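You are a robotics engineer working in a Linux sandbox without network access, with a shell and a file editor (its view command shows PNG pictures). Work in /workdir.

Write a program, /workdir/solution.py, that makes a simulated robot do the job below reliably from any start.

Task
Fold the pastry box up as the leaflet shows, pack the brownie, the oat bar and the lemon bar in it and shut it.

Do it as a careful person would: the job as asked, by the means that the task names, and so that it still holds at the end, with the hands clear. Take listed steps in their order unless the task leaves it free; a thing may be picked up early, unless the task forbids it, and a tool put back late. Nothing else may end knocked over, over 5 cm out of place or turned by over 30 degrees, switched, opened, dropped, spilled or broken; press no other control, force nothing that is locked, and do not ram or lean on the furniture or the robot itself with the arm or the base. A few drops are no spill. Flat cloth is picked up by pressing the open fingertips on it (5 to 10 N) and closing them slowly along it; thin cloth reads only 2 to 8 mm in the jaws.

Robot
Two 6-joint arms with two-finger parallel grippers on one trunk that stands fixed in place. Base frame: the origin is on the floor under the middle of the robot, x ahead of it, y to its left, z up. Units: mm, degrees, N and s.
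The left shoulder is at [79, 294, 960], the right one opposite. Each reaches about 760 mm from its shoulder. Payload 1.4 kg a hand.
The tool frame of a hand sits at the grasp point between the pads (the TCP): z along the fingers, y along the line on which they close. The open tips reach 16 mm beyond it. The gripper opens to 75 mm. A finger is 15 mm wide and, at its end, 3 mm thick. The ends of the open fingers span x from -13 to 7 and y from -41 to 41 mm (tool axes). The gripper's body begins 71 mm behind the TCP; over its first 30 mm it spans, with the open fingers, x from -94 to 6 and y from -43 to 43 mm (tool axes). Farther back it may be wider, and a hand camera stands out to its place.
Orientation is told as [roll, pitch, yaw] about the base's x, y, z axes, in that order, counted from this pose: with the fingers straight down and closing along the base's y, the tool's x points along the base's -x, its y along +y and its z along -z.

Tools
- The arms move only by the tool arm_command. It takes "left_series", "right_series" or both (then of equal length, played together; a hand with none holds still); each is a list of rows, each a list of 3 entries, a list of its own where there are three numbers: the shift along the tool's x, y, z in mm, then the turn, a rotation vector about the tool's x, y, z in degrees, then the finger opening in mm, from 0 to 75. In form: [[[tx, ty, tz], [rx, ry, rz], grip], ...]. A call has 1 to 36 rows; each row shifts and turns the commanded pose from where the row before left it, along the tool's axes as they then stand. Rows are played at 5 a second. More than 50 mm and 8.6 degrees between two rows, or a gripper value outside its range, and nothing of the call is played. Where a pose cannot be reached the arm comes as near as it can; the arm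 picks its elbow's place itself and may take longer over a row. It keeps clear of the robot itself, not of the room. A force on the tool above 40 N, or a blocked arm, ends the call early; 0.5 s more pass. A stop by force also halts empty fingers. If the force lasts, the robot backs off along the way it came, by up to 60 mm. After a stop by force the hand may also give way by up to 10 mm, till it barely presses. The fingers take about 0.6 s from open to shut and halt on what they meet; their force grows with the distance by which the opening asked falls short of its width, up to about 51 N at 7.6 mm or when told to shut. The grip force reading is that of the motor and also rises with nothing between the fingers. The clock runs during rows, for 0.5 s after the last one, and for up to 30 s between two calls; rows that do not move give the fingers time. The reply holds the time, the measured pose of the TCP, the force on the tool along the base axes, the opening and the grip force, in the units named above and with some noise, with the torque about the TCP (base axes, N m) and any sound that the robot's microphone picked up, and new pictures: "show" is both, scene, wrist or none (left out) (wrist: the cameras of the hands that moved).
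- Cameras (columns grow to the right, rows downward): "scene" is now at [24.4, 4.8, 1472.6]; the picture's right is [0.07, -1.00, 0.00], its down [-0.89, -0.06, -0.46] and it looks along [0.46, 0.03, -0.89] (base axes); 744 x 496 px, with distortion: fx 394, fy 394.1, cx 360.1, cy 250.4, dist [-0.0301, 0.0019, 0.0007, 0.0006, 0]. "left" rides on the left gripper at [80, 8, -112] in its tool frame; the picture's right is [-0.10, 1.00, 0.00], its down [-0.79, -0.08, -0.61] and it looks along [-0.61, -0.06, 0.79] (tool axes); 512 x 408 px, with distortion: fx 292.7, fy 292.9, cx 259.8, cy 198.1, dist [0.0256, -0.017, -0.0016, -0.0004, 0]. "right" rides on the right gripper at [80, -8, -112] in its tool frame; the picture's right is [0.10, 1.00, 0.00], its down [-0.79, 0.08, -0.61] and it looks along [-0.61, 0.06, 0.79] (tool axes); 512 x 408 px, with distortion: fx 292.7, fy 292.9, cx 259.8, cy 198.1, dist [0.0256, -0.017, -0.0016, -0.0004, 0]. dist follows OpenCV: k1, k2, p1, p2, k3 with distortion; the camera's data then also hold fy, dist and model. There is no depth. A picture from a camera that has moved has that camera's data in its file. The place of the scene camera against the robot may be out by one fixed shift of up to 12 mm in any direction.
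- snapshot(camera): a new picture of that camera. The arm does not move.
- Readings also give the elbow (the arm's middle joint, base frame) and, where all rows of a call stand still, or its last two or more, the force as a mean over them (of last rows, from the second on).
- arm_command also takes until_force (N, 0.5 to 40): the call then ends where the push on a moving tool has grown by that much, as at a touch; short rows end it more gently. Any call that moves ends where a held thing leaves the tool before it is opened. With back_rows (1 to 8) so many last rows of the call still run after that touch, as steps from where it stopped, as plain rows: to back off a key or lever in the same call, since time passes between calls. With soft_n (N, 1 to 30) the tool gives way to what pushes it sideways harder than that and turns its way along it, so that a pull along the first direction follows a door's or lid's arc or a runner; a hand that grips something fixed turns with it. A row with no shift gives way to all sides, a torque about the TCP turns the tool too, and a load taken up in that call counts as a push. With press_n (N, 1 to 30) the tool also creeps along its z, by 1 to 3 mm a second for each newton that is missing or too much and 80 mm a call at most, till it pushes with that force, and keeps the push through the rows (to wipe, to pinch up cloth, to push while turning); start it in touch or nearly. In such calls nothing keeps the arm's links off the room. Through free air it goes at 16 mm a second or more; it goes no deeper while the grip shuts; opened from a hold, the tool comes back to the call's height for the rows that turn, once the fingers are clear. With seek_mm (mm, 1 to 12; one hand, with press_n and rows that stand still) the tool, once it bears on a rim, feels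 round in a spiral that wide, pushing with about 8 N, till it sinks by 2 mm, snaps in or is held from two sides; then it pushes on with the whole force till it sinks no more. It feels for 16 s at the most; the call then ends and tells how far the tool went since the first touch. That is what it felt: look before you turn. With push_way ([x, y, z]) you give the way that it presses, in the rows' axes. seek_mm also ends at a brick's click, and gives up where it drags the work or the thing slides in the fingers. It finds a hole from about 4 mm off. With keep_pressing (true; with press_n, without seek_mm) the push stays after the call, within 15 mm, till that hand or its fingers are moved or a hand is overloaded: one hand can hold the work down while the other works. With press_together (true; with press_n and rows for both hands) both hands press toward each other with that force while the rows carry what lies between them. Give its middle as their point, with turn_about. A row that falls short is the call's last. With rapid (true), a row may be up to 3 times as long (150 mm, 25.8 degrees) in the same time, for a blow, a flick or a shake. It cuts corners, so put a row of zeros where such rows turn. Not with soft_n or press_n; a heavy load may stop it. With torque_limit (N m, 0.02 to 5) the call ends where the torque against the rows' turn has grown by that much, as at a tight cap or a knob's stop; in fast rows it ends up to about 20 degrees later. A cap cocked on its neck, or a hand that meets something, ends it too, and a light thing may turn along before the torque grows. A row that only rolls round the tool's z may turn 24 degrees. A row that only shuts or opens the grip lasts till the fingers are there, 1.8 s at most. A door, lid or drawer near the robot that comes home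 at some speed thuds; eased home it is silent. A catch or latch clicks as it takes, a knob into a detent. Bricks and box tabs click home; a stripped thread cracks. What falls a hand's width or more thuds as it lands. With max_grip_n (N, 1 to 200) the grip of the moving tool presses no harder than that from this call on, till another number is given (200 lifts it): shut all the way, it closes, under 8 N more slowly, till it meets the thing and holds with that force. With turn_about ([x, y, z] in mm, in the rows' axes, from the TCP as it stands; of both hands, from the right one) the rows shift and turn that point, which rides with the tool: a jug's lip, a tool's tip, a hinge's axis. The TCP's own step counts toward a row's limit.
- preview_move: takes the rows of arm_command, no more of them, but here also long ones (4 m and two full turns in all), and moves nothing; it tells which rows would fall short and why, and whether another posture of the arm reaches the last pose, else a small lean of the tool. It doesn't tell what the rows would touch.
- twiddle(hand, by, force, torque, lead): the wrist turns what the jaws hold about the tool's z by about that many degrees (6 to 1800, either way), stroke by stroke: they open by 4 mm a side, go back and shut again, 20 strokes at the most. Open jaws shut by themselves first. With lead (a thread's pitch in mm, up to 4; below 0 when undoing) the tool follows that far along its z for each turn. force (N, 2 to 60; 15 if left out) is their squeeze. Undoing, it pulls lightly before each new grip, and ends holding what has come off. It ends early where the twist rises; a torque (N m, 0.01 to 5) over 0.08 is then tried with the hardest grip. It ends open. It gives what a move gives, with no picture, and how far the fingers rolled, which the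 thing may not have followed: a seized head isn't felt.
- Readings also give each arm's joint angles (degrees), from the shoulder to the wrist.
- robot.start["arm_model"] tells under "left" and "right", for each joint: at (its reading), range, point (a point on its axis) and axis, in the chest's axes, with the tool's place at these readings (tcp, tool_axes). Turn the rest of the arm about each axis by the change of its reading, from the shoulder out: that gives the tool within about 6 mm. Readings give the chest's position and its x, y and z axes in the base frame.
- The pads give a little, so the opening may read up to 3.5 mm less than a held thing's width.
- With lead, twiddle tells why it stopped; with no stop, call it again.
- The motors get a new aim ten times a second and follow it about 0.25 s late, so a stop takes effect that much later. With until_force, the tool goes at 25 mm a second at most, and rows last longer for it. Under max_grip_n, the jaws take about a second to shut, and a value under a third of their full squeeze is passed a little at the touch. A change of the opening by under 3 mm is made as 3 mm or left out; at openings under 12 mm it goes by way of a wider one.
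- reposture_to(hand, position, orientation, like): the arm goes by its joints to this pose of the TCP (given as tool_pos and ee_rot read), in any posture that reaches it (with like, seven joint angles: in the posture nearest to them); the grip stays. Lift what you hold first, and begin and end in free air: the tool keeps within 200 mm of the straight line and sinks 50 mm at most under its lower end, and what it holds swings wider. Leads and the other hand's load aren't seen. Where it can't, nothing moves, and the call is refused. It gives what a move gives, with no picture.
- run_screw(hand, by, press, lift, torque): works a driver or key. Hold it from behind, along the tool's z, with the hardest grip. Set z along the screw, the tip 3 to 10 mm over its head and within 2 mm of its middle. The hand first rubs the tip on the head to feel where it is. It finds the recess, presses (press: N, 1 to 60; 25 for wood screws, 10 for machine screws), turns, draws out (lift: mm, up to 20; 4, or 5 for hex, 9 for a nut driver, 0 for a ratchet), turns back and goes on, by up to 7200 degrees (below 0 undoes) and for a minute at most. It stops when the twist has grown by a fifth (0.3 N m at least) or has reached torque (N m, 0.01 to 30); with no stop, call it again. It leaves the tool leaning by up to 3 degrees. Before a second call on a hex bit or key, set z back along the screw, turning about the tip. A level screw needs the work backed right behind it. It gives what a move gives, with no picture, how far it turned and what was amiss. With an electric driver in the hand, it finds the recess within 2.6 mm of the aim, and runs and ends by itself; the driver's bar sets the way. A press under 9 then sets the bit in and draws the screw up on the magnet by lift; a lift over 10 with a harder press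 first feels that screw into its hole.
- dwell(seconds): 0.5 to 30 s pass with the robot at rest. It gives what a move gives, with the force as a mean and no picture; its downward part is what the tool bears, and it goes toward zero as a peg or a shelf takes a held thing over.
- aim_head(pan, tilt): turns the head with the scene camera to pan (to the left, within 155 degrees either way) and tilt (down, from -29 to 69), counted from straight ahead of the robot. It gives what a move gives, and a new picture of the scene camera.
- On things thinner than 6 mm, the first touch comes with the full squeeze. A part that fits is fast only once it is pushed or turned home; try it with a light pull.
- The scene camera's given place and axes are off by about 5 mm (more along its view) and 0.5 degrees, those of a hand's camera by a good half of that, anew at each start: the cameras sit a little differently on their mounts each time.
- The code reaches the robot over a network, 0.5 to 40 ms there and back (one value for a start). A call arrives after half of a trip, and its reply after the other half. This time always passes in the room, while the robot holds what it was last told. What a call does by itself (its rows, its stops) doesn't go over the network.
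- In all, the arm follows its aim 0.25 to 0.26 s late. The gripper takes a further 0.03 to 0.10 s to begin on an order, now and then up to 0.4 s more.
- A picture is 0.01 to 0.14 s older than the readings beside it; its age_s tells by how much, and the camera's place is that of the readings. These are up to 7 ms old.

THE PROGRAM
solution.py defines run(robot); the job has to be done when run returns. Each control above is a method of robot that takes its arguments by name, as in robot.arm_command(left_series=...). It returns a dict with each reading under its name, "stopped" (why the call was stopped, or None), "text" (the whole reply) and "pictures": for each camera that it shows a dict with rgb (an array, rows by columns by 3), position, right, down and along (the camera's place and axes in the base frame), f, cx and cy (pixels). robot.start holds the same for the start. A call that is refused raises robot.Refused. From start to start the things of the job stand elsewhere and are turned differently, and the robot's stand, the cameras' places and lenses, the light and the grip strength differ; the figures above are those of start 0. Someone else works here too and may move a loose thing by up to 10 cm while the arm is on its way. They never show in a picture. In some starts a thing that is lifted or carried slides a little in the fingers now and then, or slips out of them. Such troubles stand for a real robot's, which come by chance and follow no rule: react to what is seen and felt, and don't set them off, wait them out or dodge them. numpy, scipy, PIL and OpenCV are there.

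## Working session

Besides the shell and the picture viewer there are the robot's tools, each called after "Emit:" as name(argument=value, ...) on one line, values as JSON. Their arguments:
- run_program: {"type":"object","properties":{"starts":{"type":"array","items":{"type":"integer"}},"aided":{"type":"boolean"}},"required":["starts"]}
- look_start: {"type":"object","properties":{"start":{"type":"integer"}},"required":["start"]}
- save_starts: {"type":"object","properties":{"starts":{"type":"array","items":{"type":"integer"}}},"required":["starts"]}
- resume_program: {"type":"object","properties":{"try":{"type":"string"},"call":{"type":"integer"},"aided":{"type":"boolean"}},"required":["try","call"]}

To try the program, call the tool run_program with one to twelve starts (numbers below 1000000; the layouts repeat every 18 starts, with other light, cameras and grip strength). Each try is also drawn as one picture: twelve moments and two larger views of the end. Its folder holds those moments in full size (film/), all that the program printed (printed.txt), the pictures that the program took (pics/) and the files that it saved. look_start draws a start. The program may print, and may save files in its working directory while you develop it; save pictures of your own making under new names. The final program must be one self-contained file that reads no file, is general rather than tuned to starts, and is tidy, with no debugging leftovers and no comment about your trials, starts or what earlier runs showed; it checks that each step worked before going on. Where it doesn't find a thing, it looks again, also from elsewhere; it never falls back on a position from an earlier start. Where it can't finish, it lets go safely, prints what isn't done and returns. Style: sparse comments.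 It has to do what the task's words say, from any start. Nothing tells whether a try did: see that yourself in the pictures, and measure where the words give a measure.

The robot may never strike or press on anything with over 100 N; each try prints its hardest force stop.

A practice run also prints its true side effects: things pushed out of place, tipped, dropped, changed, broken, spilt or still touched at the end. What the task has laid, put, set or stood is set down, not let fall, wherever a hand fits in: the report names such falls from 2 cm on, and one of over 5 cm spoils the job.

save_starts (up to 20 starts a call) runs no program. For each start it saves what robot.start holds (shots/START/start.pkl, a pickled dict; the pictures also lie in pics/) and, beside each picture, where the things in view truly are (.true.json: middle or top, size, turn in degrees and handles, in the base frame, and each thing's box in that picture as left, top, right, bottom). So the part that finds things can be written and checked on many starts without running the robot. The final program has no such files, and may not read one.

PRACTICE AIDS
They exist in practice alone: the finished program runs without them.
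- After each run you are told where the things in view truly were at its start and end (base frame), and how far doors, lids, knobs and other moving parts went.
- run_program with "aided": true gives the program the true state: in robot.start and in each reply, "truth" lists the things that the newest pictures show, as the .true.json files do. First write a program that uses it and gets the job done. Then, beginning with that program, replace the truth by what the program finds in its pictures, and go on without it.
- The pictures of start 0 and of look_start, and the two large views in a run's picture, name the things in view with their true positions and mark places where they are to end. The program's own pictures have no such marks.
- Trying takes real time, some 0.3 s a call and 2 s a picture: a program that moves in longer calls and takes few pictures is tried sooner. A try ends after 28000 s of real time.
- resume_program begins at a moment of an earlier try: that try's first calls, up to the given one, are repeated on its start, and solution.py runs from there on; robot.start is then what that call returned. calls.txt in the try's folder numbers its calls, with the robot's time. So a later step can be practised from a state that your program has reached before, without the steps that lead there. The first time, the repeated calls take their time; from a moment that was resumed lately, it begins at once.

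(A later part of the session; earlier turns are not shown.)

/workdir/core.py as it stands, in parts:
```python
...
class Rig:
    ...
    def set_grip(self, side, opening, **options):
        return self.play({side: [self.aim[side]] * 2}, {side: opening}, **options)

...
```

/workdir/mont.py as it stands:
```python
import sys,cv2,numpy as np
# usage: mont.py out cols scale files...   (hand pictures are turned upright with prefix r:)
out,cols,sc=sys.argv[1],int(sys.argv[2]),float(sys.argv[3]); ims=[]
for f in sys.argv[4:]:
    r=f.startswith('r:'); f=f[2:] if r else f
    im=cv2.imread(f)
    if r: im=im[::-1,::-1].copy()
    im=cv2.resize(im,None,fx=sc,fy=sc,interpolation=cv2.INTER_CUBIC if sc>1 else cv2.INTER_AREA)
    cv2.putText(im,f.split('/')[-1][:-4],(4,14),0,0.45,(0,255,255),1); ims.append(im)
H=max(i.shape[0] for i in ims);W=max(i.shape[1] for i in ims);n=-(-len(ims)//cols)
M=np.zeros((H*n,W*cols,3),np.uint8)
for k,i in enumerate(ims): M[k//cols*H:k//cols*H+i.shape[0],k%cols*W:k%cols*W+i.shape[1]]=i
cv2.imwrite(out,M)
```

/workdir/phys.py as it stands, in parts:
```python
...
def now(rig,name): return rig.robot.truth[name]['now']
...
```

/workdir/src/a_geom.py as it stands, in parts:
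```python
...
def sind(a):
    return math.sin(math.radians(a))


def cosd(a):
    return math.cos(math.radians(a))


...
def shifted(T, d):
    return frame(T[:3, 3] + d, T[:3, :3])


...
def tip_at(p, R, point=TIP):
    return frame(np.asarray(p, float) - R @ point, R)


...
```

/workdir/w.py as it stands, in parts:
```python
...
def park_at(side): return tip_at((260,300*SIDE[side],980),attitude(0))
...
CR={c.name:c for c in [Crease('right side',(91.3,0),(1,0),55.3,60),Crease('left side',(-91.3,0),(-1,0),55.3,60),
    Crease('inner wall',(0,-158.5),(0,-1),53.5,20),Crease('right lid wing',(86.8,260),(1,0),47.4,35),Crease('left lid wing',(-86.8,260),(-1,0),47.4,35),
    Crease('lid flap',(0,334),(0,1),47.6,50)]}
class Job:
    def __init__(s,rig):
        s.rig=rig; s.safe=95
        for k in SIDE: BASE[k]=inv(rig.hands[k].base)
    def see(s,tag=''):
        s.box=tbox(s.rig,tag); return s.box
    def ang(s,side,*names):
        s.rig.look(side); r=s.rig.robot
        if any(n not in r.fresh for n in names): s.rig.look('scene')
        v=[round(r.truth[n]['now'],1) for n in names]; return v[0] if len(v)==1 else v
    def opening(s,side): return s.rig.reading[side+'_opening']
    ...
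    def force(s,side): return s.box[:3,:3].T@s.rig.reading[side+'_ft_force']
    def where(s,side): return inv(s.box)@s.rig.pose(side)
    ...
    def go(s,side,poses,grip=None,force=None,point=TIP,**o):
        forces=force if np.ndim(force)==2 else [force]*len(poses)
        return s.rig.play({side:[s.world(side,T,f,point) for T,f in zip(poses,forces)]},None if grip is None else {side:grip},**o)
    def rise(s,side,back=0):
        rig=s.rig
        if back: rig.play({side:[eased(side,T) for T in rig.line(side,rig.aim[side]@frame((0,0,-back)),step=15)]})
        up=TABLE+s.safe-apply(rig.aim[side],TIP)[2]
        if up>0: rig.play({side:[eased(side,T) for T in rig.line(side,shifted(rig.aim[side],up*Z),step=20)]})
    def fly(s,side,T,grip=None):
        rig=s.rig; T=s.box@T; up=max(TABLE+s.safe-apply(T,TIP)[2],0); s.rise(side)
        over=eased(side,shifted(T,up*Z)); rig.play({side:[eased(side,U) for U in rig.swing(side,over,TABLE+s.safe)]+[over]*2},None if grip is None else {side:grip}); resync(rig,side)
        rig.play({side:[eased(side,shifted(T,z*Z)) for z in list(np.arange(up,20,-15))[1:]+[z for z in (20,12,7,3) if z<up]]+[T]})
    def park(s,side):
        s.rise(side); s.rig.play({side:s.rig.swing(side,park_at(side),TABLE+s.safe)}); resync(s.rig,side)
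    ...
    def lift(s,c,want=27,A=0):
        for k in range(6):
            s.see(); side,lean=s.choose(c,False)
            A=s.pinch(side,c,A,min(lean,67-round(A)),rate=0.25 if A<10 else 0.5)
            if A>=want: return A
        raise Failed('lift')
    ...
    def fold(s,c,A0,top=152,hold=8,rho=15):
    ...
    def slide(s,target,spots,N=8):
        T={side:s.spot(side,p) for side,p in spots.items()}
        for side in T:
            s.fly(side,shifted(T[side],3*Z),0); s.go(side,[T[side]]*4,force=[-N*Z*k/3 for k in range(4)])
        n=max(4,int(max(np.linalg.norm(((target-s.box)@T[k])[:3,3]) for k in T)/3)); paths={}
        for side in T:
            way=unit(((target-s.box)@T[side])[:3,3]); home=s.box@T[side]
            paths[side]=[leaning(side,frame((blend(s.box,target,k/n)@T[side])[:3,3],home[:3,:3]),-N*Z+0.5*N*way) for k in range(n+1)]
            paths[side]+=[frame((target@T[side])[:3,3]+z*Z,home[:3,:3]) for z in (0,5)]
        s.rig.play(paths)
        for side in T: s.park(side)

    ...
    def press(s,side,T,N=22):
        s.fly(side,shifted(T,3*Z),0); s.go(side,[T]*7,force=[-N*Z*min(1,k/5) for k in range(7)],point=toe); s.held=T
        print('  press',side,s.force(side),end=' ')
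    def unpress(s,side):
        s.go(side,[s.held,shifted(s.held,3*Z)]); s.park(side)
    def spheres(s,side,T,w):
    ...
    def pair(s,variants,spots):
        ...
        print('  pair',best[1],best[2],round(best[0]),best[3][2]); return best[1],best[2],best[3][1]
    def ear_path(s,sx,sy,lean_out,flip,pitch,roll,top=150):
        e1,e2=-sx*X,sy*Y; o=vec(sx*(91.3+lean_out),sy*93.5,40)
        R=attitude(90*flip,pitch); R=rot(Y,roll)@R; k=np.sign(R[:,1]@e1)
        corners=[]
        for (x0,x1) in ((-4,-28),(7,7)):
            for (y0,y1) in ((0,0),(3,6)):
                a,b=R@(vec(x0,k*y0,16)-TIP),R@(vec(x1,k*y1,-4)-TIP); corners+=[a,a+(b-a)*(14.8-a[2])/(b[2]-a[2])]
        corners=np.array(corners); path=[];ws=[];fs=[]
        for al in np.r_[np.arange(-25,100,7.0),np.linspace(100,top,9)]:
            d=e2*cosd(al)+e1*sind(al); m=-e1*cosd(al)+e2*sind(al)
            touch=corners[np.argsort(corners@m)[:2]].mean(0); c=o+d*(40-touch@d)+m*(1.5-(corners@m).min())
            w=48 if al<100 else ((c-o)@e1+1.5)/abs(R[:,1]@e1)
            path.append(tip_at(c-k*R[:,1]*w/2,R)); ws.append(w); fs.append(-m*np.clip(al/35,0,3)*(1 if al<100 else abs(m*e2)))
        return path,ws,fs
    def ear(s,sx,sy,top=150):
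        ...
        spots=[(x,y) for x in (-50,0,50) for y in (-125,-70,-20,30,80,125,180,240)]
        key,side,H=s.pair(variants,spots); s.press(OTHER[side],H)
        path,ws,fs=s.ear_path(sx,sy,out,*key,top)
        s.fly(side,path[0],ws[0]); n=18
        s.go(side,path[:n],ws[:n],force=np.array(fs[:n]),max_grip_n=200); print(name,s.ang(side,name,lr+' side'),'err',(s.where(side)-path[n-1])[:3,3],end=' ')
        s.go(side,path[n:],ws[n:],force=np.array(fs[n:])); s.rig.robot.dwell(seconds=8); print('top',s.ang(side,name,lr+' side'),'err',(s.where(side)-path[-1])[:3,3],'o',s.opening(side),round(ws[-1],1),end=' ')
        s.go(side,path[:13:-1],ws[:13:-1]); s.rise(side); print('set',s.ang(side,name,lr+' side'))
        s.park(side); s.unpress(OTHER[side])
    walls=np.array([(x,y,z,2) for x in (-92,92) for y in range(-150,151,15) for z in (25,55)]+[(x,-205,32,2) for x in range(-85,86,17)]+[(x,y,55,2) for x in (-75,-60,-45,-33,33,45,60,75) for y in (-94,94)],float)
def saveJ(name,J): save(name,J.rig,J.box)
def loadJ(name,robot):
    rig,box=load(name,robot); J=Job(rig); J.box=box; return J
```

```bash
cd /workdir && cat src/c_rig.py && cat src/b_blank.py
```

```text
# ---------------------------------------------------------------- moving the robot

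def read_pose(reading, side):
    turn = Rotation.from_euler('xyz', reading[side + '_ee_rot'], degrees=True).as_matrix()
    return frame(reading[side + '_tool_pos'], turn @ DOWN)


def read_joints(reading, side):
    q = joints_for(side, read_pose(reading, side))
    return np.delete(np.array(reading[side + '_joint angles'], float), 2) if q is None else q


class Hand:
    """Keeps the commanded pose and translates between true and read poses."""
    # Unknowns: joint offsets, joint give under weight, the arm's base, the camera's mount.
    USUAL = np.array([0] * 6 + [0.03, 0.12, 0.32, 0.05] + [0, 0, 0, 0.15, -0.5] + [0] * 6, float)
    SPREAD = np.array([1, 1, 1, 2.5, 2.5, 2.5] + [0.05, 0.12, 0.12, 0.15] + [14, 12, 5, 0.4, 0.5]
                      + [3, 3, 5, 0.3, 0.3, 0.3])

    def __init__(self, side, reading):
        self.side = side
        self.lens = inv(read_pose(reading, side)) @ View(reading['pictures'][side]).told
        self.command = read_pose(reading, side)
        self.grip = float(np.clip(reading[side + '_opening'], 0, 75))
        self.adopt(np.zeros(len(self.SPREAD)))

    def adopt(self, x):
        self.errors = x
        x = x + self.USUAL
        root = frame((60, 300 * SIDE[self.side], 960))
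        self.offset, self.flex = x[:6], np.r_[0, x[6:10], 0]
        self.base = root @ nudge(np.r_[x[10:15], 0]) @ inv(root)
        self.mount = self.lens @ nudge(x[15:])

    def bend(self, q):
        return self.offset + self.flex * gravity_levers(self.side, q)

    def true(self, q):
        return self.base @ skeleton(self.side, q + self.bend(q))[0]

    def as_read(self, T):
        q = joints_for(self.side, inv(self.base) @ T)
        if q is None:
            raise Failed(f'the {self.side} hand cannot reach {np.round(T[:3, 3])}')
        return skeleton(self.side, q - self.bend(q - self.bend(q)))[0]

    def camera(self, q):
        return self.true(q) @ self.mount


class Rig:
    def __init__(self, robot):
        self.robot = robot
        self.reading = robot.start
        self.hands = {side: Hand(side, robot.start) for side in SIDE}
        self.aim = {side: self.pose(side) for side in SIDE}
        self.head_error = np.zeros(6)

    def pose(self, side):
        return self.hands[side].true(read_joints(self.reading, side))

    def tip(self, side):
        return apply(self.pose(side), TIP)

    def play(self, paths, grips=None, **options):
        """Plays lists of true poses, one a row; a grip is a number or one number a row."""
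        count = max(len(p) for p in paths.values())
        rows = {}
        for side, path in paths.items():
            hand = self.hands[side]
            grip = (grips or {}).get(side, hand.grip)
            grip = list(grip) if np.ndim(grip) else [grip]
            rows[side] = [(T, hand.as_read(T), float(np.clip(grip[min(i, len(grip) - 1)], 0, 75)))
                          for i, T in enumerate(path + path[-1:] * (count - len(path)))]
        pending = []
        last = {side: self.hands[side].command for side in paths}
        for i in range(count):
            parts = max(steps_between(last[s], rows[s][i][1], 49, 8.5) for s in paths)
            pending += [{s: (rows[s][i][0], blend(last[s], rows[s][i][1], (k + 1) / parts), rows[s][i][2])
                         for s in paths} for k in range(parts)]
            last = {s: rows[s][i][1] for s in paths}
        while pending:
            batch, pending = pending[:36], pending[36:]
            series = {side + '_series': [] for side in paths}
            for row in batch:
                for side, (T, command, grip) in row.items():
                    hand = self.hands[side]
                    step = inv(hand.command) @ command
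                    series[side + '_series'].append([step[:3, 3].tolist(), rotvec(step[:3, :3]).tolist(), grip])
                    hand.command, hand.grip, self.aim[side] = command, grip, T
            self.reading = self.robot.arm_command(**series, **options)
            if self.reading['stopped']:
                for side in paths:
                    self.hands[side].command = read_pose(self.reading, side)
                    self.aim[side] = self.pose(side)
                return False
        return True

    def line(self, side, *poses, step=40, turn=8):
        path, start = [], self.aim[side]
        for T in poses:
            n = steps_between(start, T, step, turn)
            path += [blend(start, T, (k + 1) / n) for k in range(n)]
            start = T
        return path

    def move(self, side, *poses, grip=None, step=40, turn=8, **options):
        grips = None if grip is None else {side: grip}
        return self.play({side: self.line(side, *poses, step=step, turn=turn)}, grips, **options)

    def swing(self, side, T, floor):
        """A path by the joints, with the fingertips kept above floor."""
        a, b = joints_for(side, self.aim[side]), joints_for(side, T)
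        if a is None or b is None:
            return self.line(side, T)
        n = max(steps_between(self.aim[side], T, 40, 7), int(abs(b - a).max() / 7) + 1)
        path = [skeleton(side, a + (b - a) * (k + 1) / n)[0] for k in range(n)]
        return [shifted(P, Z * max(0, floor - apply(P, TIP)[2])) for P in path[:-1]] + [T]

    def set_grip(self, side, opening, **options):
        return self.play({side: [self.aim[side]] * 2}, {side: opening}, **options)

    def look(self, camera):
        view = View(self.robot.snapshot(camera=camera)['pictures'][camera])
        if camera == 'scene':
            view.T = view.told @ nudge(self.head_error)
        else:
            view.q = read_joints(self.reading, camera)
            view.T = self.hands[camera].camera(view.q)
        return view


def steps_between(A, B, step, turn):
    angle = np.linalg.norm(rotvec(A[:3, :3].T @ B[:3, :3]))
    return max(1, math.ceil(max(np.linalg.norm(B[:3, 3] - A[:3, 3]) / step, angle / turn) - 1e-9))


def park_pose(side):
    return tip_at((250, 380 * SIDE[side], 930), attitude(15 * SIDE[side]))


# ---------------------------------------------------------------- calibration on the blank

def pose_spread(view, T, match):
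    """Whitening matrix for the error of a camera pose that was fitted to these marks."""
    e = mark_errors(view, T, match)
    J = np.array([(mark_errors(view, T @ nudge(d), match) - e) / 1e-3 for d in np.eye(6) * 1e-3]).T
    J = J[abs(e) < 0.7]
    cover = np.linalg.inv(J.T @ J / 0.8 ** 2 + 1e-4 * np.eye(6))
    if hasattr(view, 'q'):
        cover += np.diag([0.45 ** 2] * 3 + [0.12 ** 2] * 3)
    return np.linalg.inv(np.linalg.cholesky(cover))


def calibrate(hand, shots, tips):
    """Fits the arm's errors to camera poses (joints, pose, whitening) and fingertips (view, point, pixel)."""
    def errors(x):
        hand.adopt(x)
        out = []
        for q, T, whiten in shots:
            d = inv(T) @ hand.camera(q)
            out += list(whiten @ np.r_[d[:3, 3], rotvec(d[:3, :3])])
        for view, point, pixel in tips:
            out += list((view.pixels(point, hand.mount) - pixel) / 0.8)
        return np.r_[out, x / hand.SPREAD]

    fit = least_squares(errors, hand.errors, loss='soft_l1', f_scale=3, x_scale=hand.SPREAD, max_nfev=8)
    hand.adopt(fit.x)
    return fit.fun


def calibrate_head(rig, view):
    """Fits the scene camera's error and the blank's place to one picture of the blank."""
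    box, count = locate_blank(view, find_blank(view)[1])
    T, match, count = locate_camera(view, inv(box) @ view.T, (4, 3))
    if count < 120:
        return None
    whiten = pose_spread(view, T, match)

    def errors(x):
        d = inv(box @ frame((x[0], x[1], 0), rot(Z, x[2])) @ T) @ view.told @ nudge(x[3:])
        return np.r_[whiten @ np.r_[d[:3, 3], rotvec(d[:3, :3])], x[3:] / (7, 7, 9, 0.5, 0.5, 0.5)]

    x = least_squares(errors, np.zeros(9)).x
    rig.head_error = x[3:]
    return box @ frame((x[0], x[1], 0), rot(Z, x[2]))


def calibration_poses(side, box, count):
    """Reachable poses from which the hand's camera sees much of the blank, as different as may be."""
    found = []
    for x in (-90, -30, 30, 90):
        for y in range(-200, 330, 50):
            p = apply(box, (x, y, 75))
            heading = math.degrees(math.atan2(p[1] - 300 * SIDE[side], p[0] - 60))
            for turn, pitch, roll in ((0, 0, 0), (55, 0, 0), (-55, 0, 0), (0, 35, 0), (30, 10, 28), (-30, 10, -28)):
                T = tip_at(p, attitude(heading + turn, pitch, roll))
                camera = apply(T, (80, 0, -112))
                ray = T[:3, :3] @ vec(-0.35, 0, 0.94)
                centre = apply(inv(box), camera + ray * (TABLE - camera[2]) / ray[2])
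                if slack(side, T) > 10 and abs(centre[0]) < 70 and -150 < centre[1] < 230 and clear_of_trunk(T):
                    found.append((T, joints_for(side, T)))
    if not found:
        return []
    q = np.array([f[1] for f in found]) * (2, 2, 1, 1, 1, 0.5)
    chosen = [int(np.linalg.norm(q - q.mean(0), axis=1).argmin())]
    while len(chosen) < min(count, len(found)):
        chosen.append(int(np.min([np.linalg.norm(q - q[i], axis=1) for i in chosen], 0).argmax()))
    return [found[i][0] for i in sorted(chosen, key=lambda i: q[i][5])]


def clear_of_trunk(T):
    corners = apply(T, [(95, 0, -112), (0, 45, -70), (0, -45, -70), (-94, 45, -70), (-94, -45, -70), (0, 0, 0)])
    return corners[:, 0].min() > 175


def survey(rig):
    """Finds the blank and calibrates both arms and all cameras on it."""
    rig.play({side: rig.swing(side, park_pose(side), 900) for side in SIDE}, dict.fromkeys(SIDE, 0))
    box = calibrate_head(rig, rig.look('scene'))
    for side, hand in rig.hands.items():
        shots, tips = [], []
        for i, pose in enumerate(calibration_poses(side, box, 9)):
            rig.play({side: rig.swing(side, pose, TABLE + 70) + [pose]}, {side: 75 * (i % 2)})
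            view = rig.look(side)
            T, match, count = locate_camera(view, inv(box) @ view.T)
            if count < 60:
                continue
            shots.append((view.q, box @ T, pose_spread(view, T, match)))
            view.T = T
            tips += see_tips(hand, view, rig.reading[side + '_opening'])
            hand.fit = calibrate(hand, shots, tips)
        hand.shots, hand.tips = shots, tips
        rig.play({side: rig.swing(side, park_pose(side), TABLE + 70)}, {side: 0})
    return box


def see_tips(hand, view, opening):
    """Fingertips that stand out against the card, in a view placed in the box frame."""
    points = [vec(6, 0, 16)] if opening < 4 else [vec(6, s * (opening / 2 + 0.9), 16) for s in (1, -1)]
    seen = []
    for point in points:
        guess = view.pixels(point, hand.lens)
        x, y, _ = view.at_height(guess, CARD)[0]
        pixel = finger_tip(view, guess)
        if pixel is not None and cv2.pointPolygonTest(OUTLINE.astype(np.float32), (x, y), True) > 18:
            seen.append((view, point, pixel))
    return seen
# ---------------------------------------------------------------- the flat blank
# Box frame: origin on the table under the base's middle, +y toward the lid.

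# Marks on one half of the blank: x0, y0, x1, y1, kind (0 cut edge, 1 slit or slot, 2 crease).
MARKS = [
    (0, -212, 32, -212, 0), (38, -215, 66, -215, 0), (72, -212, 85.7, -212, 0), (85.7, -212, 88.5, -160, 0),
    (95, -153.4, 135, -153.4, 0), (135.6, -151.3, 144.7, -133, 0), (144.6, -131, 144.6, -95, 0),
    (146.6, -93, 146.6, 93, 0), (144.6, 95, 144.6, 131, 0), (145.2, 131, 135.3, 151.2, 0),
    (135, 151.7, 100, 151.7, 0), (98.6, 160.3, 110.8, 170, 0), (110.9, 170.4, 122.9, 187.3, 0),
    (123.2, 187.5, 134.2, 209, 0), (134.2, 210, 134.2, 309, 0), (131.5, 311, 88.5, 327.7, 0),
    (82.6, 335.5, 71.5, 380.1, 0), (71, 381.6, 0, 381.6, 0), (93.6, -97, 93.6, -149, 1), (93.2, 97, 93.2, 147, 1),
    (36, -90, 70, -90, 1), (0, -96.8, 88, -96.8, 2), (0, 96.7, 88, 96.7, 2), (91.3, -85, 91.3, 85, 2),
    (0, 151.9, 84, 151.9, 2), (0, 334, 80, 334, 2), (86.8, 165, 86.8, 325, 2), (98, 93.4, 143, 93.4, 2),
    (98, -93.5, 143, -93.5, 2)]
HALF_OUTLINE = [(86, -212), (88.5, -153), (135, -153), (146, -131), (146, 131), (135, 152), (87, 152), (111, 170),
                (134, 209), (134, 310), (84, 330), (71, 381.6)]
OUTLINE = np.array(HALF_OUTLINE + [(-x, y) for x, y in HALF_OUTLINE[::-1]], float)


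def mark_points():
    rows = []
    for x0, y0, x1, y1, kind in MARKS:
        a, b = vec(x0, y0), vec(x1, y1)
        e = unit(b - a)
        for t in np.arange(2.5, np.linalg.norm(b - a) - 2.4, 4):
            x, y = a + e * t
            rows += [(s * x, y, CARD, s * e[1], -e[0], 0, kind) for s in (1, -1)]
    rows = np.array(rows)
    return rows[:, :3], rows[:, 3:6], rows[:, 6].astype(int)


MARK_AT, MARK_OUT, MARK_KIND = mark_points()


def warmth(rgb, blur=0.8):
    f = cv2.GaussianBlur(rgb.astype(np.float32), (0, 0), blur)
    return np.ascontiguousarray(f[..., 0] - f[..., 2]), np.ascontiguousarray(f[..., 0])


def find_blank(view):
    """Coarse pose of the flat blank: its outline laid over the card's colour, seen from above."""
    cell = 5.0
    gx, gy = np.meshgrid(np.arange(-300, 1100, cell), np.arange(-900, 1000, cell))
    top = sample(view.rgb.astype(np.float32), view.pixels(np.stack([gx, gy, np.full_like(gx, TABLE)], -1)),
                 cv2.BORDER_CONSTANT)
    top = cv2.GaussianBlur(top, (0, 0), 0.8) + 1
    tint, light = np.log(top[..., 0] / top[..., 2]), top[..., 0]
    near = (gx > 150) & (gx < 650) & (abs(gy) < 450) & (light > 50)
    grey, brown = np.percentile(tint[near], [25, 90])
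    card = np.clip((tint - grey) / (brown - grey), 0, 1)
    card[light < 0.5 * np.median(light[near & (card > 0.8)])] = 0.3
    card = card.astype(np.float32) - 0.3
    best = None
    for yaw in range(0, 360, 3):
        shape = np.zeros((181, 181), np.uint8)
        corners = OUTLINE @ rot(Z, yaw)[:2, :2].T / cell + 90
        cv2.fillPoly(shape, [np.round(corners).astype(np.int32)], 1)
        ring = cv2.dilate(shape, np.ones((11, 11), np.uint8)) - shape
        pattern = shape / shape.sum() - 1.0 * ring / ring.sum()
        score = cv2.matchTemplate(card, pattern.astype(np.float32), cv2.TM_CCORR)
        _, peak, _, (i, j) = cv2.minMaxLoc(score)
        if best is None or peak > best[0]:
            best = peak, frame((gx[j + 90, i + 90], gy[j + 90, i + 90], TABLE), rot(Z, yaw))
    return best


def match_marks(view, T, reach, use=None):
    """Where the blank's marks show within reach pixels of where a camera at T (box frame) expects them."""
    if not hasattr(view, 'warm'):
        view.warm, view.red = warmth(view.rgb)
        view.soft = cv2.GaussianBlur(view.red, (0, 0), 1.0)
    pick = np.ones(len(MARK_AT), bool) if use is None else use
    P, out, kind = MARK_AT[pick].copy(), MARK_OUT[pick], MARK_KIND[pick]
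    P[(((T[:3, 3] - P) * out).sum(1) > 0) & (kind == 0), 2] = 0
    uv = view.pixels(P, T)
    ok = view.inside(uv, 6)
    P, out, kind, uv = P[ok], out[ok], kind[ok], uv[ok]
    if len(P) < 10:
        return P[:0], uv[:0], uv[:0], kind[:0]
    along = view.pixels(P + np.cross(Z, out), T) - uv
    n = np.c_[along[:, 1], -along[:, 0]] / np.linalg.norm(along, axis=1)[:, None]
    scale = ((view.pixels(P + out, T) - uv) * n).sum(1)
    n *= np.sign(scale)[:, None]
    t = np.arange(-reach, reach + 0.01, 0.5)

    def at(image, d):
        return sample(image, uv[:, None] + (t + np.reshape(d, (-1, 1)))[..., None] * n[:, None])

    level = np.percentile(sample(view.warm, view.pixels(P - 8 * out, T)), 70) + 1e-3
    edge = (at(view.warm, -1) - at(view.warm, 1)) / level * (at(view.red, 3) > 0.42 * at(view.red, -3))
    w = np.maximum(2.5, 4 * abs(scale))
    middle = (at(view.soft, 0) + at(view.soft, w / 4) + at(view.soft, -w / 4)) / 3
    beside = np.minimum(at(view.soft, -w), at(view.soft, w))
    line = (0.5 * (at(view.soft, -w) + at(view.soft, w)) - middle) / (beside + 1)
    line *= np.minimum(at(view.warm, -w), at(view.warm, w)) > 0.5 * level
    gain = np.where(kind[:, None] == 0, edge, line)
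    k, i = gain.argmax(1), np.arange(len(P))
    ok = (gain[i, k] > np.choose(kind, [0.2, 0.06, 0.025])) & (k > 0) & (k < len(t) - 1)
    k = np.clip(k, 1, len(t) - 2)
    a, b, c = gain[i, k - 1], gain[i, k], gain[i, k + 1]
    found = uv + n * (t[k] + 0.25 * (a - c) / np.minimum(a - 2 * b + c, -1e-6))[:, None]
    return P[ok], found[ok], n[ok], kind[ok]


def mark_errors(view, T, match):
    P, found, n, kind = match
    return ((view.pixels(P, T) - found) * n).sum(1) * np.where(kind == 2, 0.5, 1)


def solve(errors, spread, soft, start=None, rounds=4):
    """Robust Gauss-Newton fit; spread is how far each unknown is expected to lie from zero."""
    spread = np.asarray(spread, float)
    x = np.zeros(len(spread)) if start is None else np.array(start, float)
    for _ in range(rounds):
        e = errors(x)
        J = np.array([(errors(x + d) - e) / 1e-3 for d in np.eye(len(x)) * 1e-3]).T
        w = 1 / (1 + (e / soft) ** 2) ** 2 / (4 * soft) ** 2
        x = x - np.linalg.solve(J.T @ (J * w[:, None]) + np.diag(spread ** -2), J.T @ (w * e) + x / spread ** 2)
    return x


def nudge(x):
    return frame(x[:3], from_rotvec(x[3:6]))


def locate_camera(view, T, reaches=(28, 28, 14, 7, 3), use=None):
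    """The camera's pose in the box frame, fitted to the marks from the guess T."""
    x, match = np.zeros(6), None
    for reach in reaches:
        match = match_marks(view, T @ nudge(x), reach, use)
        if len(match[0]) < 15:
            return T, match, 0
        x = solve(lambda y: mark_errors(view, T @ nudge(y), match), [12] * 3 + [4] * 3, reach / 4, x)
    T = T @ nudge(x)
    return T, match, int((abs(mark_errors(view, T, match)) < 0.7).sum())


def locate_blank(view, box, reaches=(12, 8, 4, 3), use=None):
    """The box's pose on the table, fitted to the marks from the guess box."""
    def placed(x):
        return box @ frame((x[0], x[1], 0), rot(Z, x[2]))

    x, match = np.zeros(3), None
    for reach in reaches:
        match = match_marks(view, inv(placed(x)) @ view.T, reach, use)
        if len(match[0]) < 15:
            return box, 0
        x = solve(lambda y: mark_errors(view, inv(placed(y)) @ view.T, match), [30, 30, 10], reach / 4, x)
    return placed(x), int((abs(mark_errors(view, inv(placed(x)) @ view.T, match)) < 0.8).sum())


def finger_tip(view, guess):
    """The pixel of a dark fingertip that points up in the picture, in front of the card."""
    u, v = np.round(guess).astype(int)
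    patch = cv2.GaussianBlur(view.rgb[v - 22:v + 30, u - 26:u + 27, 0].astype(np.float32), (0, 0), 0.6)
    bright, dark = np.median(patch[:20]), np.percentile(patch[-10:], 8)
    if dark > 0.65 * bright:
        return None
    cover = np.clip((bright - patch) / (bright - dark), 0, 1)
    solid = cv2.morphologyEx((cover > 0.5).astype(np.uint8), cv2.MORPH_OPEN, np.ones((3, 3), np.uint8))
    _, labels = cv2.connectedComponents(solid)
    low = labels[-1][labels[-1] > 0]
    if not len(low):
        return None
    finger = labels == np.bincount(low).argmax()
    top = np.flatnonzero(finger.any(1))[0]
    cover *= cv2.dilate(finger.astype(np.uint8), np.ones((5, 5), np.uint8))
    width = cover.sum(1)
    if not 4 < top < 38 or width[top + 3] > 12:
        return None
    row = np.interp(2.5, np.maximum.accumulate(width[top - 3:top + 4]), np.arange(top - 3, top + 4))
    rows = slice(top, top + 3)
    column = (cover[rows] * np.arange(53)).sum() / cover[rows].sum()
    return vec(u - 26 + column, v - 22 + row)
```

```bash
cd /workdir && cat runs/045_start15/printed.txt | tail -30; ls runs/045_start15 runs/045_start15/film; ls v | head -80
```

```text
  pinch left side err [ 0.3  3.4 -0.7] from 10.1 w 53.4 o 56.4 g 10 F [-7.8  1.9 25.2] 7:53.4/10 15:52.5/14 23:52.2/12 31:51.7/9 39:51.0/14 top 46.5 [ 0.4  0.5 21.3] set 24.5
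[230] : (399 -54 742 y7 t0) Ls=24 Rs=85 RFe=-10 LBe=1 RBe=-10 IW=35 Lw=1
  choose left side right 0.0 -1 39 33
   RESYNC right [-3.5  2.1  1.4] [ 0.   0.2 -0.1]
  pinch left side err [-0.1  0.5  0.6] from 24.5 w 49.3 o 48.6 g 10 F [-4.8  2.2 24.4] 7:48.1/14 15:47.8/12 23:47.4/10 31:46.8/15 39:46.4/12 top 63.6 [ 0.4  1.1 21.1]   [248] stopped stopped in row 2 (right hand): the held thing left the tool; the commanded pose is now the measured one
set 35.0
[253] : (397 -54 742 y7 t0) Ls=35 Rs=85 RFe=-10 LBe=1 RBe=-10 IW=35 Lw=1
  choose left side left 0.0 1 -36 40
   GAP -63
Traceback (most recent call last):
  File "solution.py", line 5, in run
    c=CR['left side']; J.fold(c,J.lift(c))
                       ~~~~~~^^^^^^^^^^^^^
  File "/workdir/w.py", line 161, in fold
    s.see(); side,g=s.choose(c,True); s.squeeze(side,c,A0)
                                      ~~~~~~~~~^^^^^^^^^^^
  File "/workdir/w.py", line 155, in squeeze
    s.fly(side,shifted(c.jaws(base,0,w),3*Z),w+3)
    ~~~~~^^^^^^^^^^^^^^^^^^^^^^^^^^^^^^^^^^^^^^^^
  File "/workdir/w.py", line 106, in fly
    over=eased(side,shifted(T,up*Z)); rig.play({side:[eased(side,U) for U in rig.swing(side,over,TABLE+s.safe)]+[over]*2},None if grip is None else {side:grip}); resync(rig,side)
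                                      ~~~~~~~~^^^^^^^^^^^^^^^^^^^^^^^^^^^^^^^^^^^^^^^^^^^^^^^^^^^^^^^^^^^^^^^^^^^^^^^^^^^^^^^^^^^^^^^^^^^^^^^^^^^^^^^^^^^^^^^^^^
  File "/workdir/w.py", line 37, in play
    if worst<-3: raise Failed('arms collide')
                 ^^^^^^^^^^^^^^^^^^^^^^^^^^^^
core.Failed: arms collide
runs/045_start15:
calls.txt
film
film.png
pics
printed.txt
solution.py

runs/045_start15/film:
00_173s.png
01_197s.png
02_219s.png
03_247s.png
04_277s.png
05_311s.png
06_318s.png
07_345s.png
08_383s.png
09_424s.png
10_466s.png
11_481s.png
a.png
b.png
m0.png
m1.png
m2.png
o0.png
o1.png
```

```bash
cd /workdir && python3 - <<'E'
s=open('w.py').read()
s=s.replace("""        s.rig=rig; s.safe=95
""","""        s.rig=rig; s.safe=95; s.busy=set()
""")
s=s.replace("""        rig=s.rig; T=s.box@T; up=max(""","""        o=OTHER[side]
        if o not in s.busy and np.linalg.norm((s.rig.aim[o]-park_at(o))[:3,3])>20: s.park(o)
        rig=s.rig; T=s.box@T; up=max(""")
s=s.replace("""point=toe); s.held=T
""","""point=toe); s.held=T; s.busy.add(side)
""")
s=s.replace("""        s.go(side,[s.held,shifted(s.held,3*Z)]); s.park(side)""","""        s.go(side,[s.held,shifted(s.held,3*Z)]); s.busy.discard(side); s.park(side)""")
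s=s.replace("""        for side in T:
            s.fly(side,shifted(T[side],3*Z),0);""","""        for side in T:
            s.fly(side,shifted(T[side],3*Z),0); s.busy.add(side);""")
s=s.replace("""        for side in T: s.park(side)""","""        s.busy.clear()
        for side in T: s.park(side)""")
open('w.py','w').write(s)
E
cat > solution.py <<'E'
import sys; sys.path.insert(0,'/workdir')
from w import *
def run(robot):
    J=loadJ('right',robot)
    c=CR['left side']; J.fold(c,J.lift(c))
    for s in SIDE: J.park(s)
    J.see(); saveJ('sides',J)
    for sx,sy in ((1,-1),(-1,-1),(1,1),(-1,1)): J.ear(sx,sy)
    J.see(); saveJ('ears',J)
E
```

```text
(no output)
```

Emit:
resume_program(try="044_start15", call=163, aided=true)

```text
start 15: the program ran to its end; ended at 648 s after 155 calls; force stops 0; side effects: none; picture: runs/046_start15/film.png
truly, at the start (base frame, mm): pastry box middle [379.0, -87.0, 741.0], turned 9.0 degrees; brownie middle [605.0, -350.0, 752.0], turned 143.0 degrees; pastry box inside top [378.0, -85.0, 743.0], turned 9.0 degrees; oat bar middle [507.0, -350.0, 751.0], turned 73.0 degrees; lemon bar middle [574.0, -503.0, 750.0], turned -17.0 degrees; pastry box left back ear middle [242.0, 17.0, 741.0], turned to 0.0 degrees (shut 90.0, open 0.0); pastry box back wall middle [360.0, 36.0, 741.0], turned to -0.0 degrees (shut 90.0, open 0.0); pastry box left side middle [261.0, -104.0, 741.0], turned to -0.0 degrees (shut 90.0, open 0.0); pastry box left lid wing middle [234.0, 141.0, 741.0], turned to 0.0 degrees (shut 90.0, open 0.0); pastry box lid middle [342.0, 154.0, 741.0], turned to 0.0 degrees (shut 90.0, open 0.0); pastry box right back ear middle [478.0, 53.0, 741.0], turned to 0.0 degrees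 (shut 90.0, open 0.0); pastry box inner wall middle [406.0, -270.0, 741.0], turned to -0.0 degrees (shut 90.0, open 0.0); pastry box left front ear middle [279.0, -226.0, 741.0], turned to -0.0 degrees (shut 90.0, open 0.0); pastry box right side middle [496.0, -69.0, 741.0], turned to 0.0 degrees (shut 90.0, open 0.0); pastry box wall top middle [402.0, -240.0, 741.0], turned to -0.0 degrees (shut 90.0, open 0.0); pastry box front wall middle [397.0, -209.0, 741.0], turned to -0.0 degrees (shut 90.0, open 0.0)
truly, at the end (base frame, mm): pastry box middle [399.0, -50.0, 742.0], turned 4.0 degrees; brownie middle [605.0, -350.0, 752.0], turned 143.0 degrees; pastry box inside top [399.0, -48.0, 743.0], turned 4.0 degrees; oat bar middle [507.0, -350.0, 751.0], turned 73.0 degrees; lemon bar middle [574.0, -503.0, 750.0], turned -17.0 degrees; pastry box left front ear middle [318.0, -178.0, 769.0], turned to 8.5 degrees (shut 90.0, open 0.0); pastry box left lid wing middle [272.0, 188.0, 742.0], turned to 1.2 degrees (shut 90.0, open 0.0); pastry box lid flap middle [371.0, 307.0, 742.0], turned to 0.7 degrees (shut 90.0, open 0.0); pastry box inner wall middle [413.0, -229.0, 758.0], turned to 34.7 degrees (shut 90.0, open 0.0); pastry box lid middle [380.0, 193.0, 741.0], turned to 0.0 degrees (shut 90.0, open 0.0); pastry box wall top middle [411.0, -204.0, 742.0], turned to 1.1 degrees (shut 90.0, open 0.0); pastry box front wall middle [408.0, -174.0, 741.0], turned to -0.0 degrees (shut 90.0, open 0.0); pastry box left side middle [304.0, -57.0, 769.0], turned to 83.1 degrees (shut 90.0, open 0.0); pastry box left back ear middle [319.0, 55.0, 772.0], turned to 53.3 degrees (shut 90.0, open 0.0); pastry box right lid wing middle [488.0, 205.0, 742.0], turned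 to 1.1 degrees (shut 90.0, open 0.0); pastry box right front ear middle [501.0, -165.0, 769.0], turned to 1.8 degrees (shut 90.0, open 0.0)
truly, parts that move: pastry box left back ear turns from 90 (shut) to 0 (open) degrees: 0 at the start, -11.7 to 88.8 on the way, 53.3 at the end; pastry box back wall turns from 90 (shut) to 0 (open) degrees: -0 at the start, -3.3 to 0.9 on the way, -0 at the end; pastry box left side turns from 90 (shut) to 0 (open) degrees: -0 at the start, -0 to 140.4 on the way, 83.1 at the end; pastry box left lid wing turns from 90 (shut) to 0 (open) degrees: 0 at the start, 0 to 1.2 on the way, 1.2 at the end; pastry box lid turns from 90 (shut) to 0 (open) degrees: 0 at the start, -0.3 to 2.6 on the way, 0 at the end; pastry box right back ear turns from 90 (shut) to 0 (open) degrees: 0 at the start, -9.6 to 15.1 on the way, 1.2 at the end; pastry box inner wall turns from 90 (shut) to 0 (open) degrees: -0 at the start, -0 to 35.2 on the way, 34.7 at the end; pastry box left front ear turns from 90 (shut) to 0 (open) degrees: -0 at the start, -11.7 to 22.1 on the way, 8.5 at the end
.0 -1 39 39
   RESYNC right [-1.3 -1.7  4.1] [ 0.1 -0.6 -0.3]
  pinch left side err [-0.1  0.5  1.2] from 6.4 w 54.0 o 52.9 g 14 F [-3.8  0.6 25.6] 7:52.5/13 15:52.2/11 23:51.9/9 31:50.7/11 39:50.7/10 top 46.1 [-1.6  0.8 19.8]   [198] stopped stopped in row 2 (right hand): the held thing left the tool; the commanded pose is now the measured one
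set 23.8
[203] : (402 -53 742 y7 t0) Ls=24 Rs=85 RFe=-10 LBe=1 RBe=-10 IW=35 Lw=1
  choose left side right -30.0 -1 39 39
  pinch left side err [-0.1  0.9  0.2] from 23.8 w 49.6 o 48.5 g 12 F [-2.8  0.7 24.3] 7:48.3/10 15:47.9/9 23:47.3/13 31:46.9/10 39:46.6/9 top 64.0 [-0.8  0.1 19.7]   [220] stopped stopped in row 2 (right hand): the held thing left the tool; the commanded pose is now the measured one
set 35.2
[225] : (400 -54 742 y7 t0) Ls=35 Rs=85 RFe=-10 LBe=1 RBe=-10 IW=35 Lw=1
  choose left side left 0.0 1 -36 36
  [230] stopped stopped in row 18 (left hand): the held thing left the tool; the commanded pose is now the measured one
  squeeze left side 84.6 o 5.4 top 140.4 hand 65.0 set 83.0
[243] : (401 -53 742 y7 t0) Ls=83 LFe=-1 LBe=-1 IW=35 Lw=1 Rw=1 flap=1
CHECKPOINT sides call 243
[244] : (401 -53 742 y7 t0) Ls=83 LFe=-1 LBe=-1 IW=35 Lw=1 Rw=1 flap=1
  pair (-1, 0, 0) right 54 ((-50, 30), 15, 0, 58, 78, 18)
  press left [-1.7  1.2 28. ]    RESYNC right [ 4.2  3.1 -0.9] [-0.8  0.3 -0.5]
right front ear [16.4, 104.5] err [ 21.9 -10.2   0.8] top [13.9, 97.8] err [13.7 -7.6  1.2] o 22.4 22.8 set [2.0, 85.5]
   RESYNC left [-3.5 -0.5  2.2] [-0.1  0.2  0.1]
[264] : (396 -58 742 y4 t0) Ls=83 LFe=-1 RFe=2 LBe=-1 WT=1 IW=35 Lw=1 Rw=1 flap=1
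  pair (-1, -15, 0) right 54 ((0, 30), 0, 0, 61, 53, 25)
  press left [ 1.7 -1.4 24.9] left front ear [22.1, 99.9] err [-22.4 -12.3  -5.3] top [20.6, 95.4] err [-16.1 -18.3  -8.1] o 23.1 23.6 set [8.5, 83.0]
[282] : (399 -49 742 y4 t0) Ls=83 LFe=8 RFe=2 LBe=-1 WT=1 IW=35 Lw=1 Rw=1 flap=1
  pair (-1, 15, 0) left 49 ((-50, -20), 30, 0, 58, 47, 8)
  press right [-2.8 -2.2 26.7] right back ear [15.1, 107.2] err [16.1 11.2  4.1] top [11.5, 102.6] err [ 8.6 24.   4.2] o 21.4 22.2 set [1.2, 85.5]
[300] : (400 -49 742 y4 t0) Ls=83 LFe=8 RFe=2 LBe=-1 FW=1 WT=1 IW=35 Lw=1 Rw=1 flap=1
  pair (-1, 0, 0) left 48 ((0, -125), 15, 0, 57, 108, 7)
  press right [-0.7 -0.2 23.8] left back ear [80.9, 91.3] err [ 6.1 -1.9  2.8] top [88.8, 89.4] err [ 5.3 20.   7.7] o 22.4 22.1 set [53.3, 83.1]
[318] : (399 -50 742 y4 t0) Ls=83 LFe=8 RFe=2 LBe=53 WT=1 IW=35 Lw=1 Rw=1 flap=1
CHECKPOINT ears call 318
```

View /workdir/runs/046_start15/film.png

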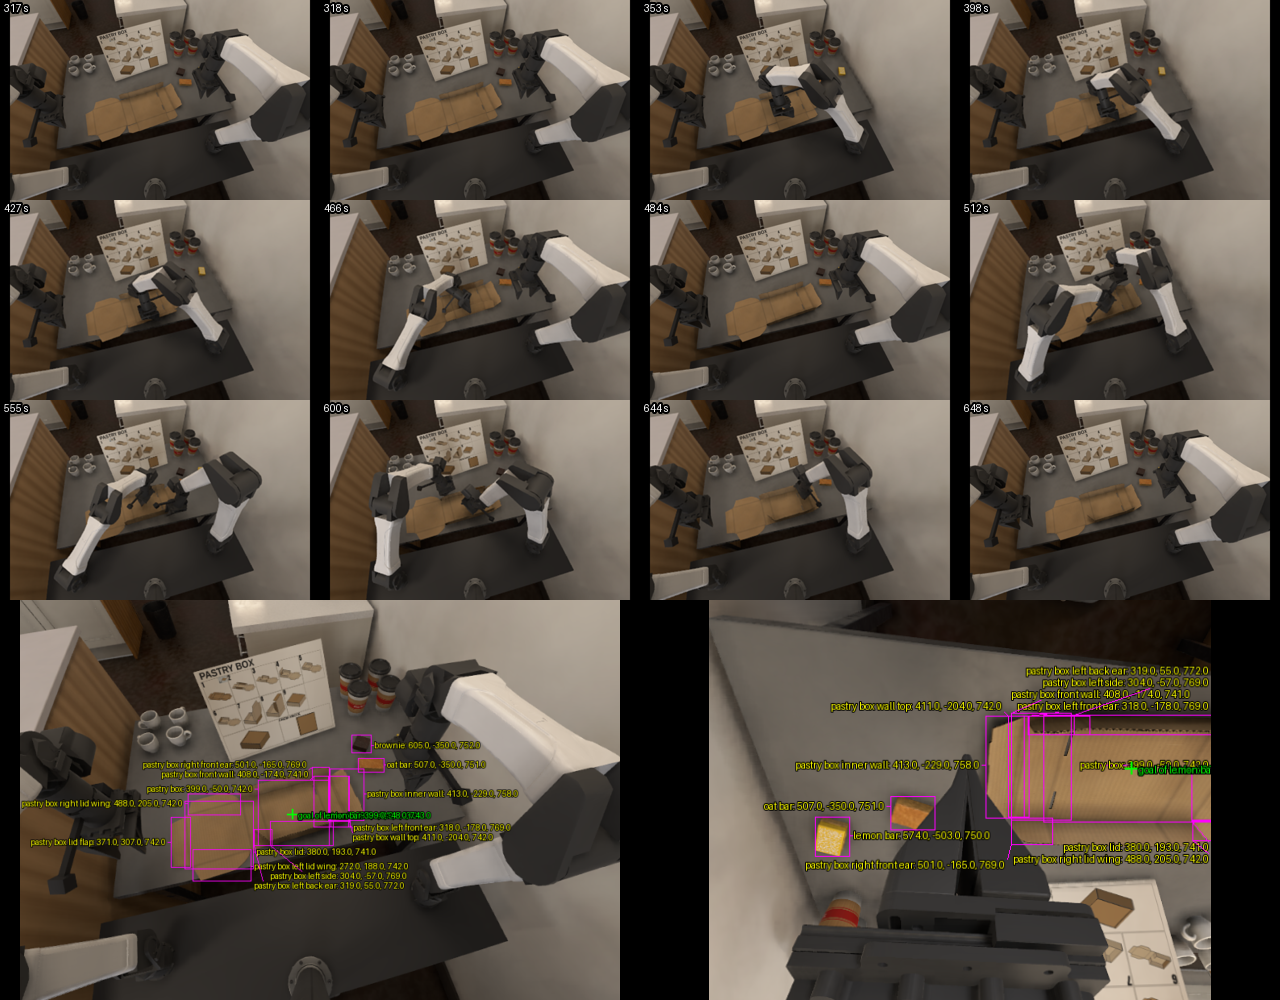

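```bash
cd /workdir; ls runs/046_start15/pics | tail -50
```

```text
247_scene.json
247_scene.png
263_right.json
263_right.png
269_right.json
269_right.png
270_scene.json
270_scene.png
276_left.json
276_left.png
282_left.json
282_left.png
286_left.json
286_left.png
289_scene.json
289_scene.png
290_scene.json
290_scene.png
298_right.json
298_right.png
302_right.json
302_right.png
305_right.json
305_right.png
311_scene.json
311_scene.png
318_right.json
318_right.png
322_right.json
322_right.png
325_right.json
325_right.png
330_scene.json
330_scene.png
337_left.json
337_left.png
340_left.json
340_left.png
344_left.json
344_left.png
349_scene.json
349_scene.png
356_left.json
356_left.png
359_left.json
359_left.png
362_left.json
362_left.png
368_scene.json
368_scene.png
```

```bash
cd /workdir && P=runs/046_start15/pics; python3 mont.py v/a.png 3 1.2 r:$P/298_right.png r:$P/302_right.png r:$P/305_right.png r:$P/356_left.png r:$P/359_left.png r:$P/362_left.png
```

```text
(no output)
```

View /workdir/v/a.png

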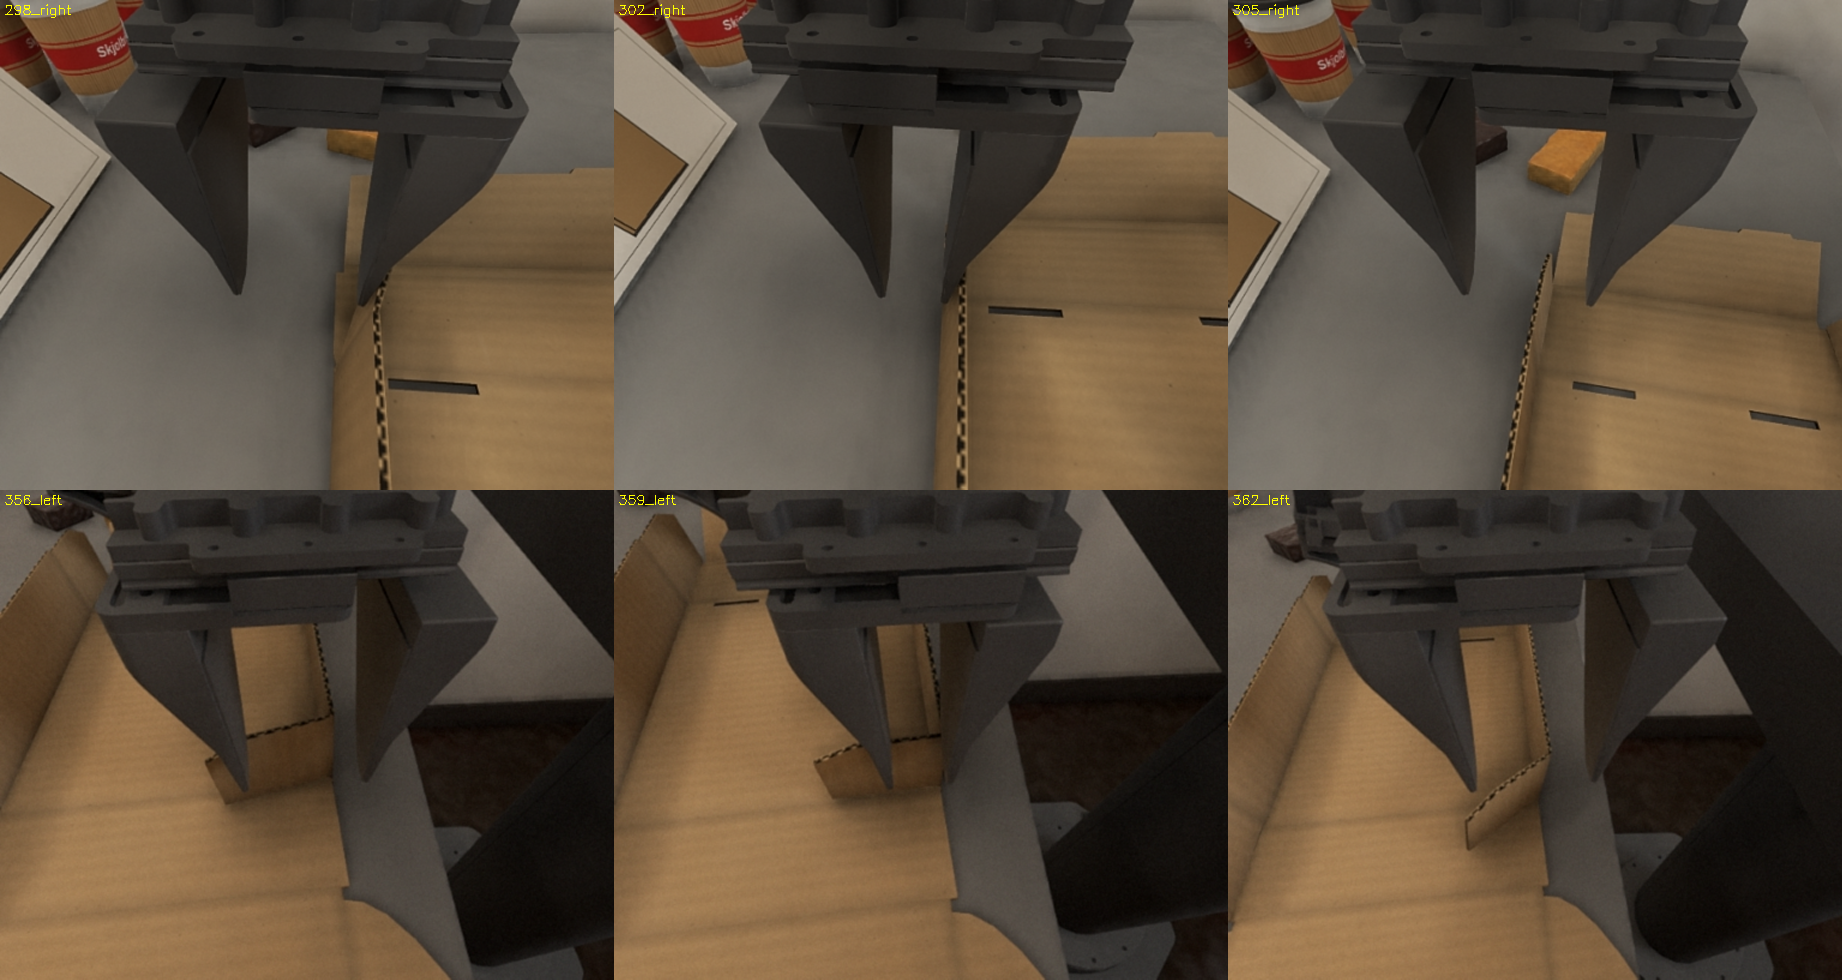

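```bash
cd /workdir && python3 - <<'E'
s=open('w.py').read()
a=s.index("    def ear_path("); b=s.index("    walls=np.array")
s=s[:a]+'''    def ear_pose(s,sx,sy,flip,sig,al,r=34,depth=14,pitch=0):
        u=vec(sx*cosd(sig),0,sind(sig)); n=vec(-sx*sind(sig),0,cosd(sig)); d=sy*Y*cosd(al)+n*sind(al)
        x=flip*d; R=np.array([x,np.cross(-u,x),-u]).T@rot(Y,pitch)
        return tip_at(vec(sx*91.3,sy*93.5,1.5)+u*(53.3-depth)+d*r,R)
    def ear(s,sx,sy,top=142,lean=83):
        lr='right' if sx>0 else 'left'; name=lr+(' back ear' if sy>0 else ' front ear'); s.see()
        sig,a0=now(s.rig,lr+' side'),now(s.rig,name)
        als=np.linspace(a0,top,int((top-a0)/6)+2)
        def path(flip,pitch): return [s.ear_pose(sx,sy,flip,np.interp(a,(a0,a0+20),(sig,min(sig,lean))),a,pitch=pitch) for a in als]
        variants=[((flip,pitch),side,path(flip,pitch),[3]*len(als),abs(pitch)/4) for side in SIDE for flip in (1,-1) for pitch in (0,15,-15)]
        spots=[(x,y) for x in (-50,0,50) for y in (-125,-70,-20,30,80,125,180,240)]
        key,side,H=s.pair(variants,spots); s.press(OTHER[side],H); P=path(*key)
        s.fly(side,P[0],30); s.go(side,[P[0]]*4,0,max_grip_n=200); print(name,s.ang(side,name,lr+' side'),'o',s.opening(side),end=' ')
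        n=len(P)*6//10
        s.go(side,P[:n]); print(s.ang(side,name,lr+' side'),round(als[n-1]),'err',(s.where(side)-P[n-1])[:3,3],end=' ')
        s.go(side,P[n:]); s.rig.robot.dwell(seconds=8); print('top',s.ang(side,name,lr+' side'),'err',(s.where(side)-P[-1])[:3,3],'o',s.opening(side),s.force(side),end=' ')
        s.go(side,[p for p,a in zip(P,als) if a>80][::-1]); s.rig.set_grip(side,24); s.rise(side); print('set',s.ang(side,name,lr+' side'))
        s.park(side); s.unpress(OTHER[side])
'''+s[b:]
open('w.py','w').write(s)
E
cat > solution.py <<'E'
import sys; sys.path.insert(0,'/workdir')
from w import *
def run(robot):
    J=loadJ('sides',robot)
    for sx,sy in ((1,-1),(-1,-1),(1,1),(-1,1)): J.ear(sx,sy)
    J.see(); saveJ('ears',J)
E
```

```text
(no output)
```

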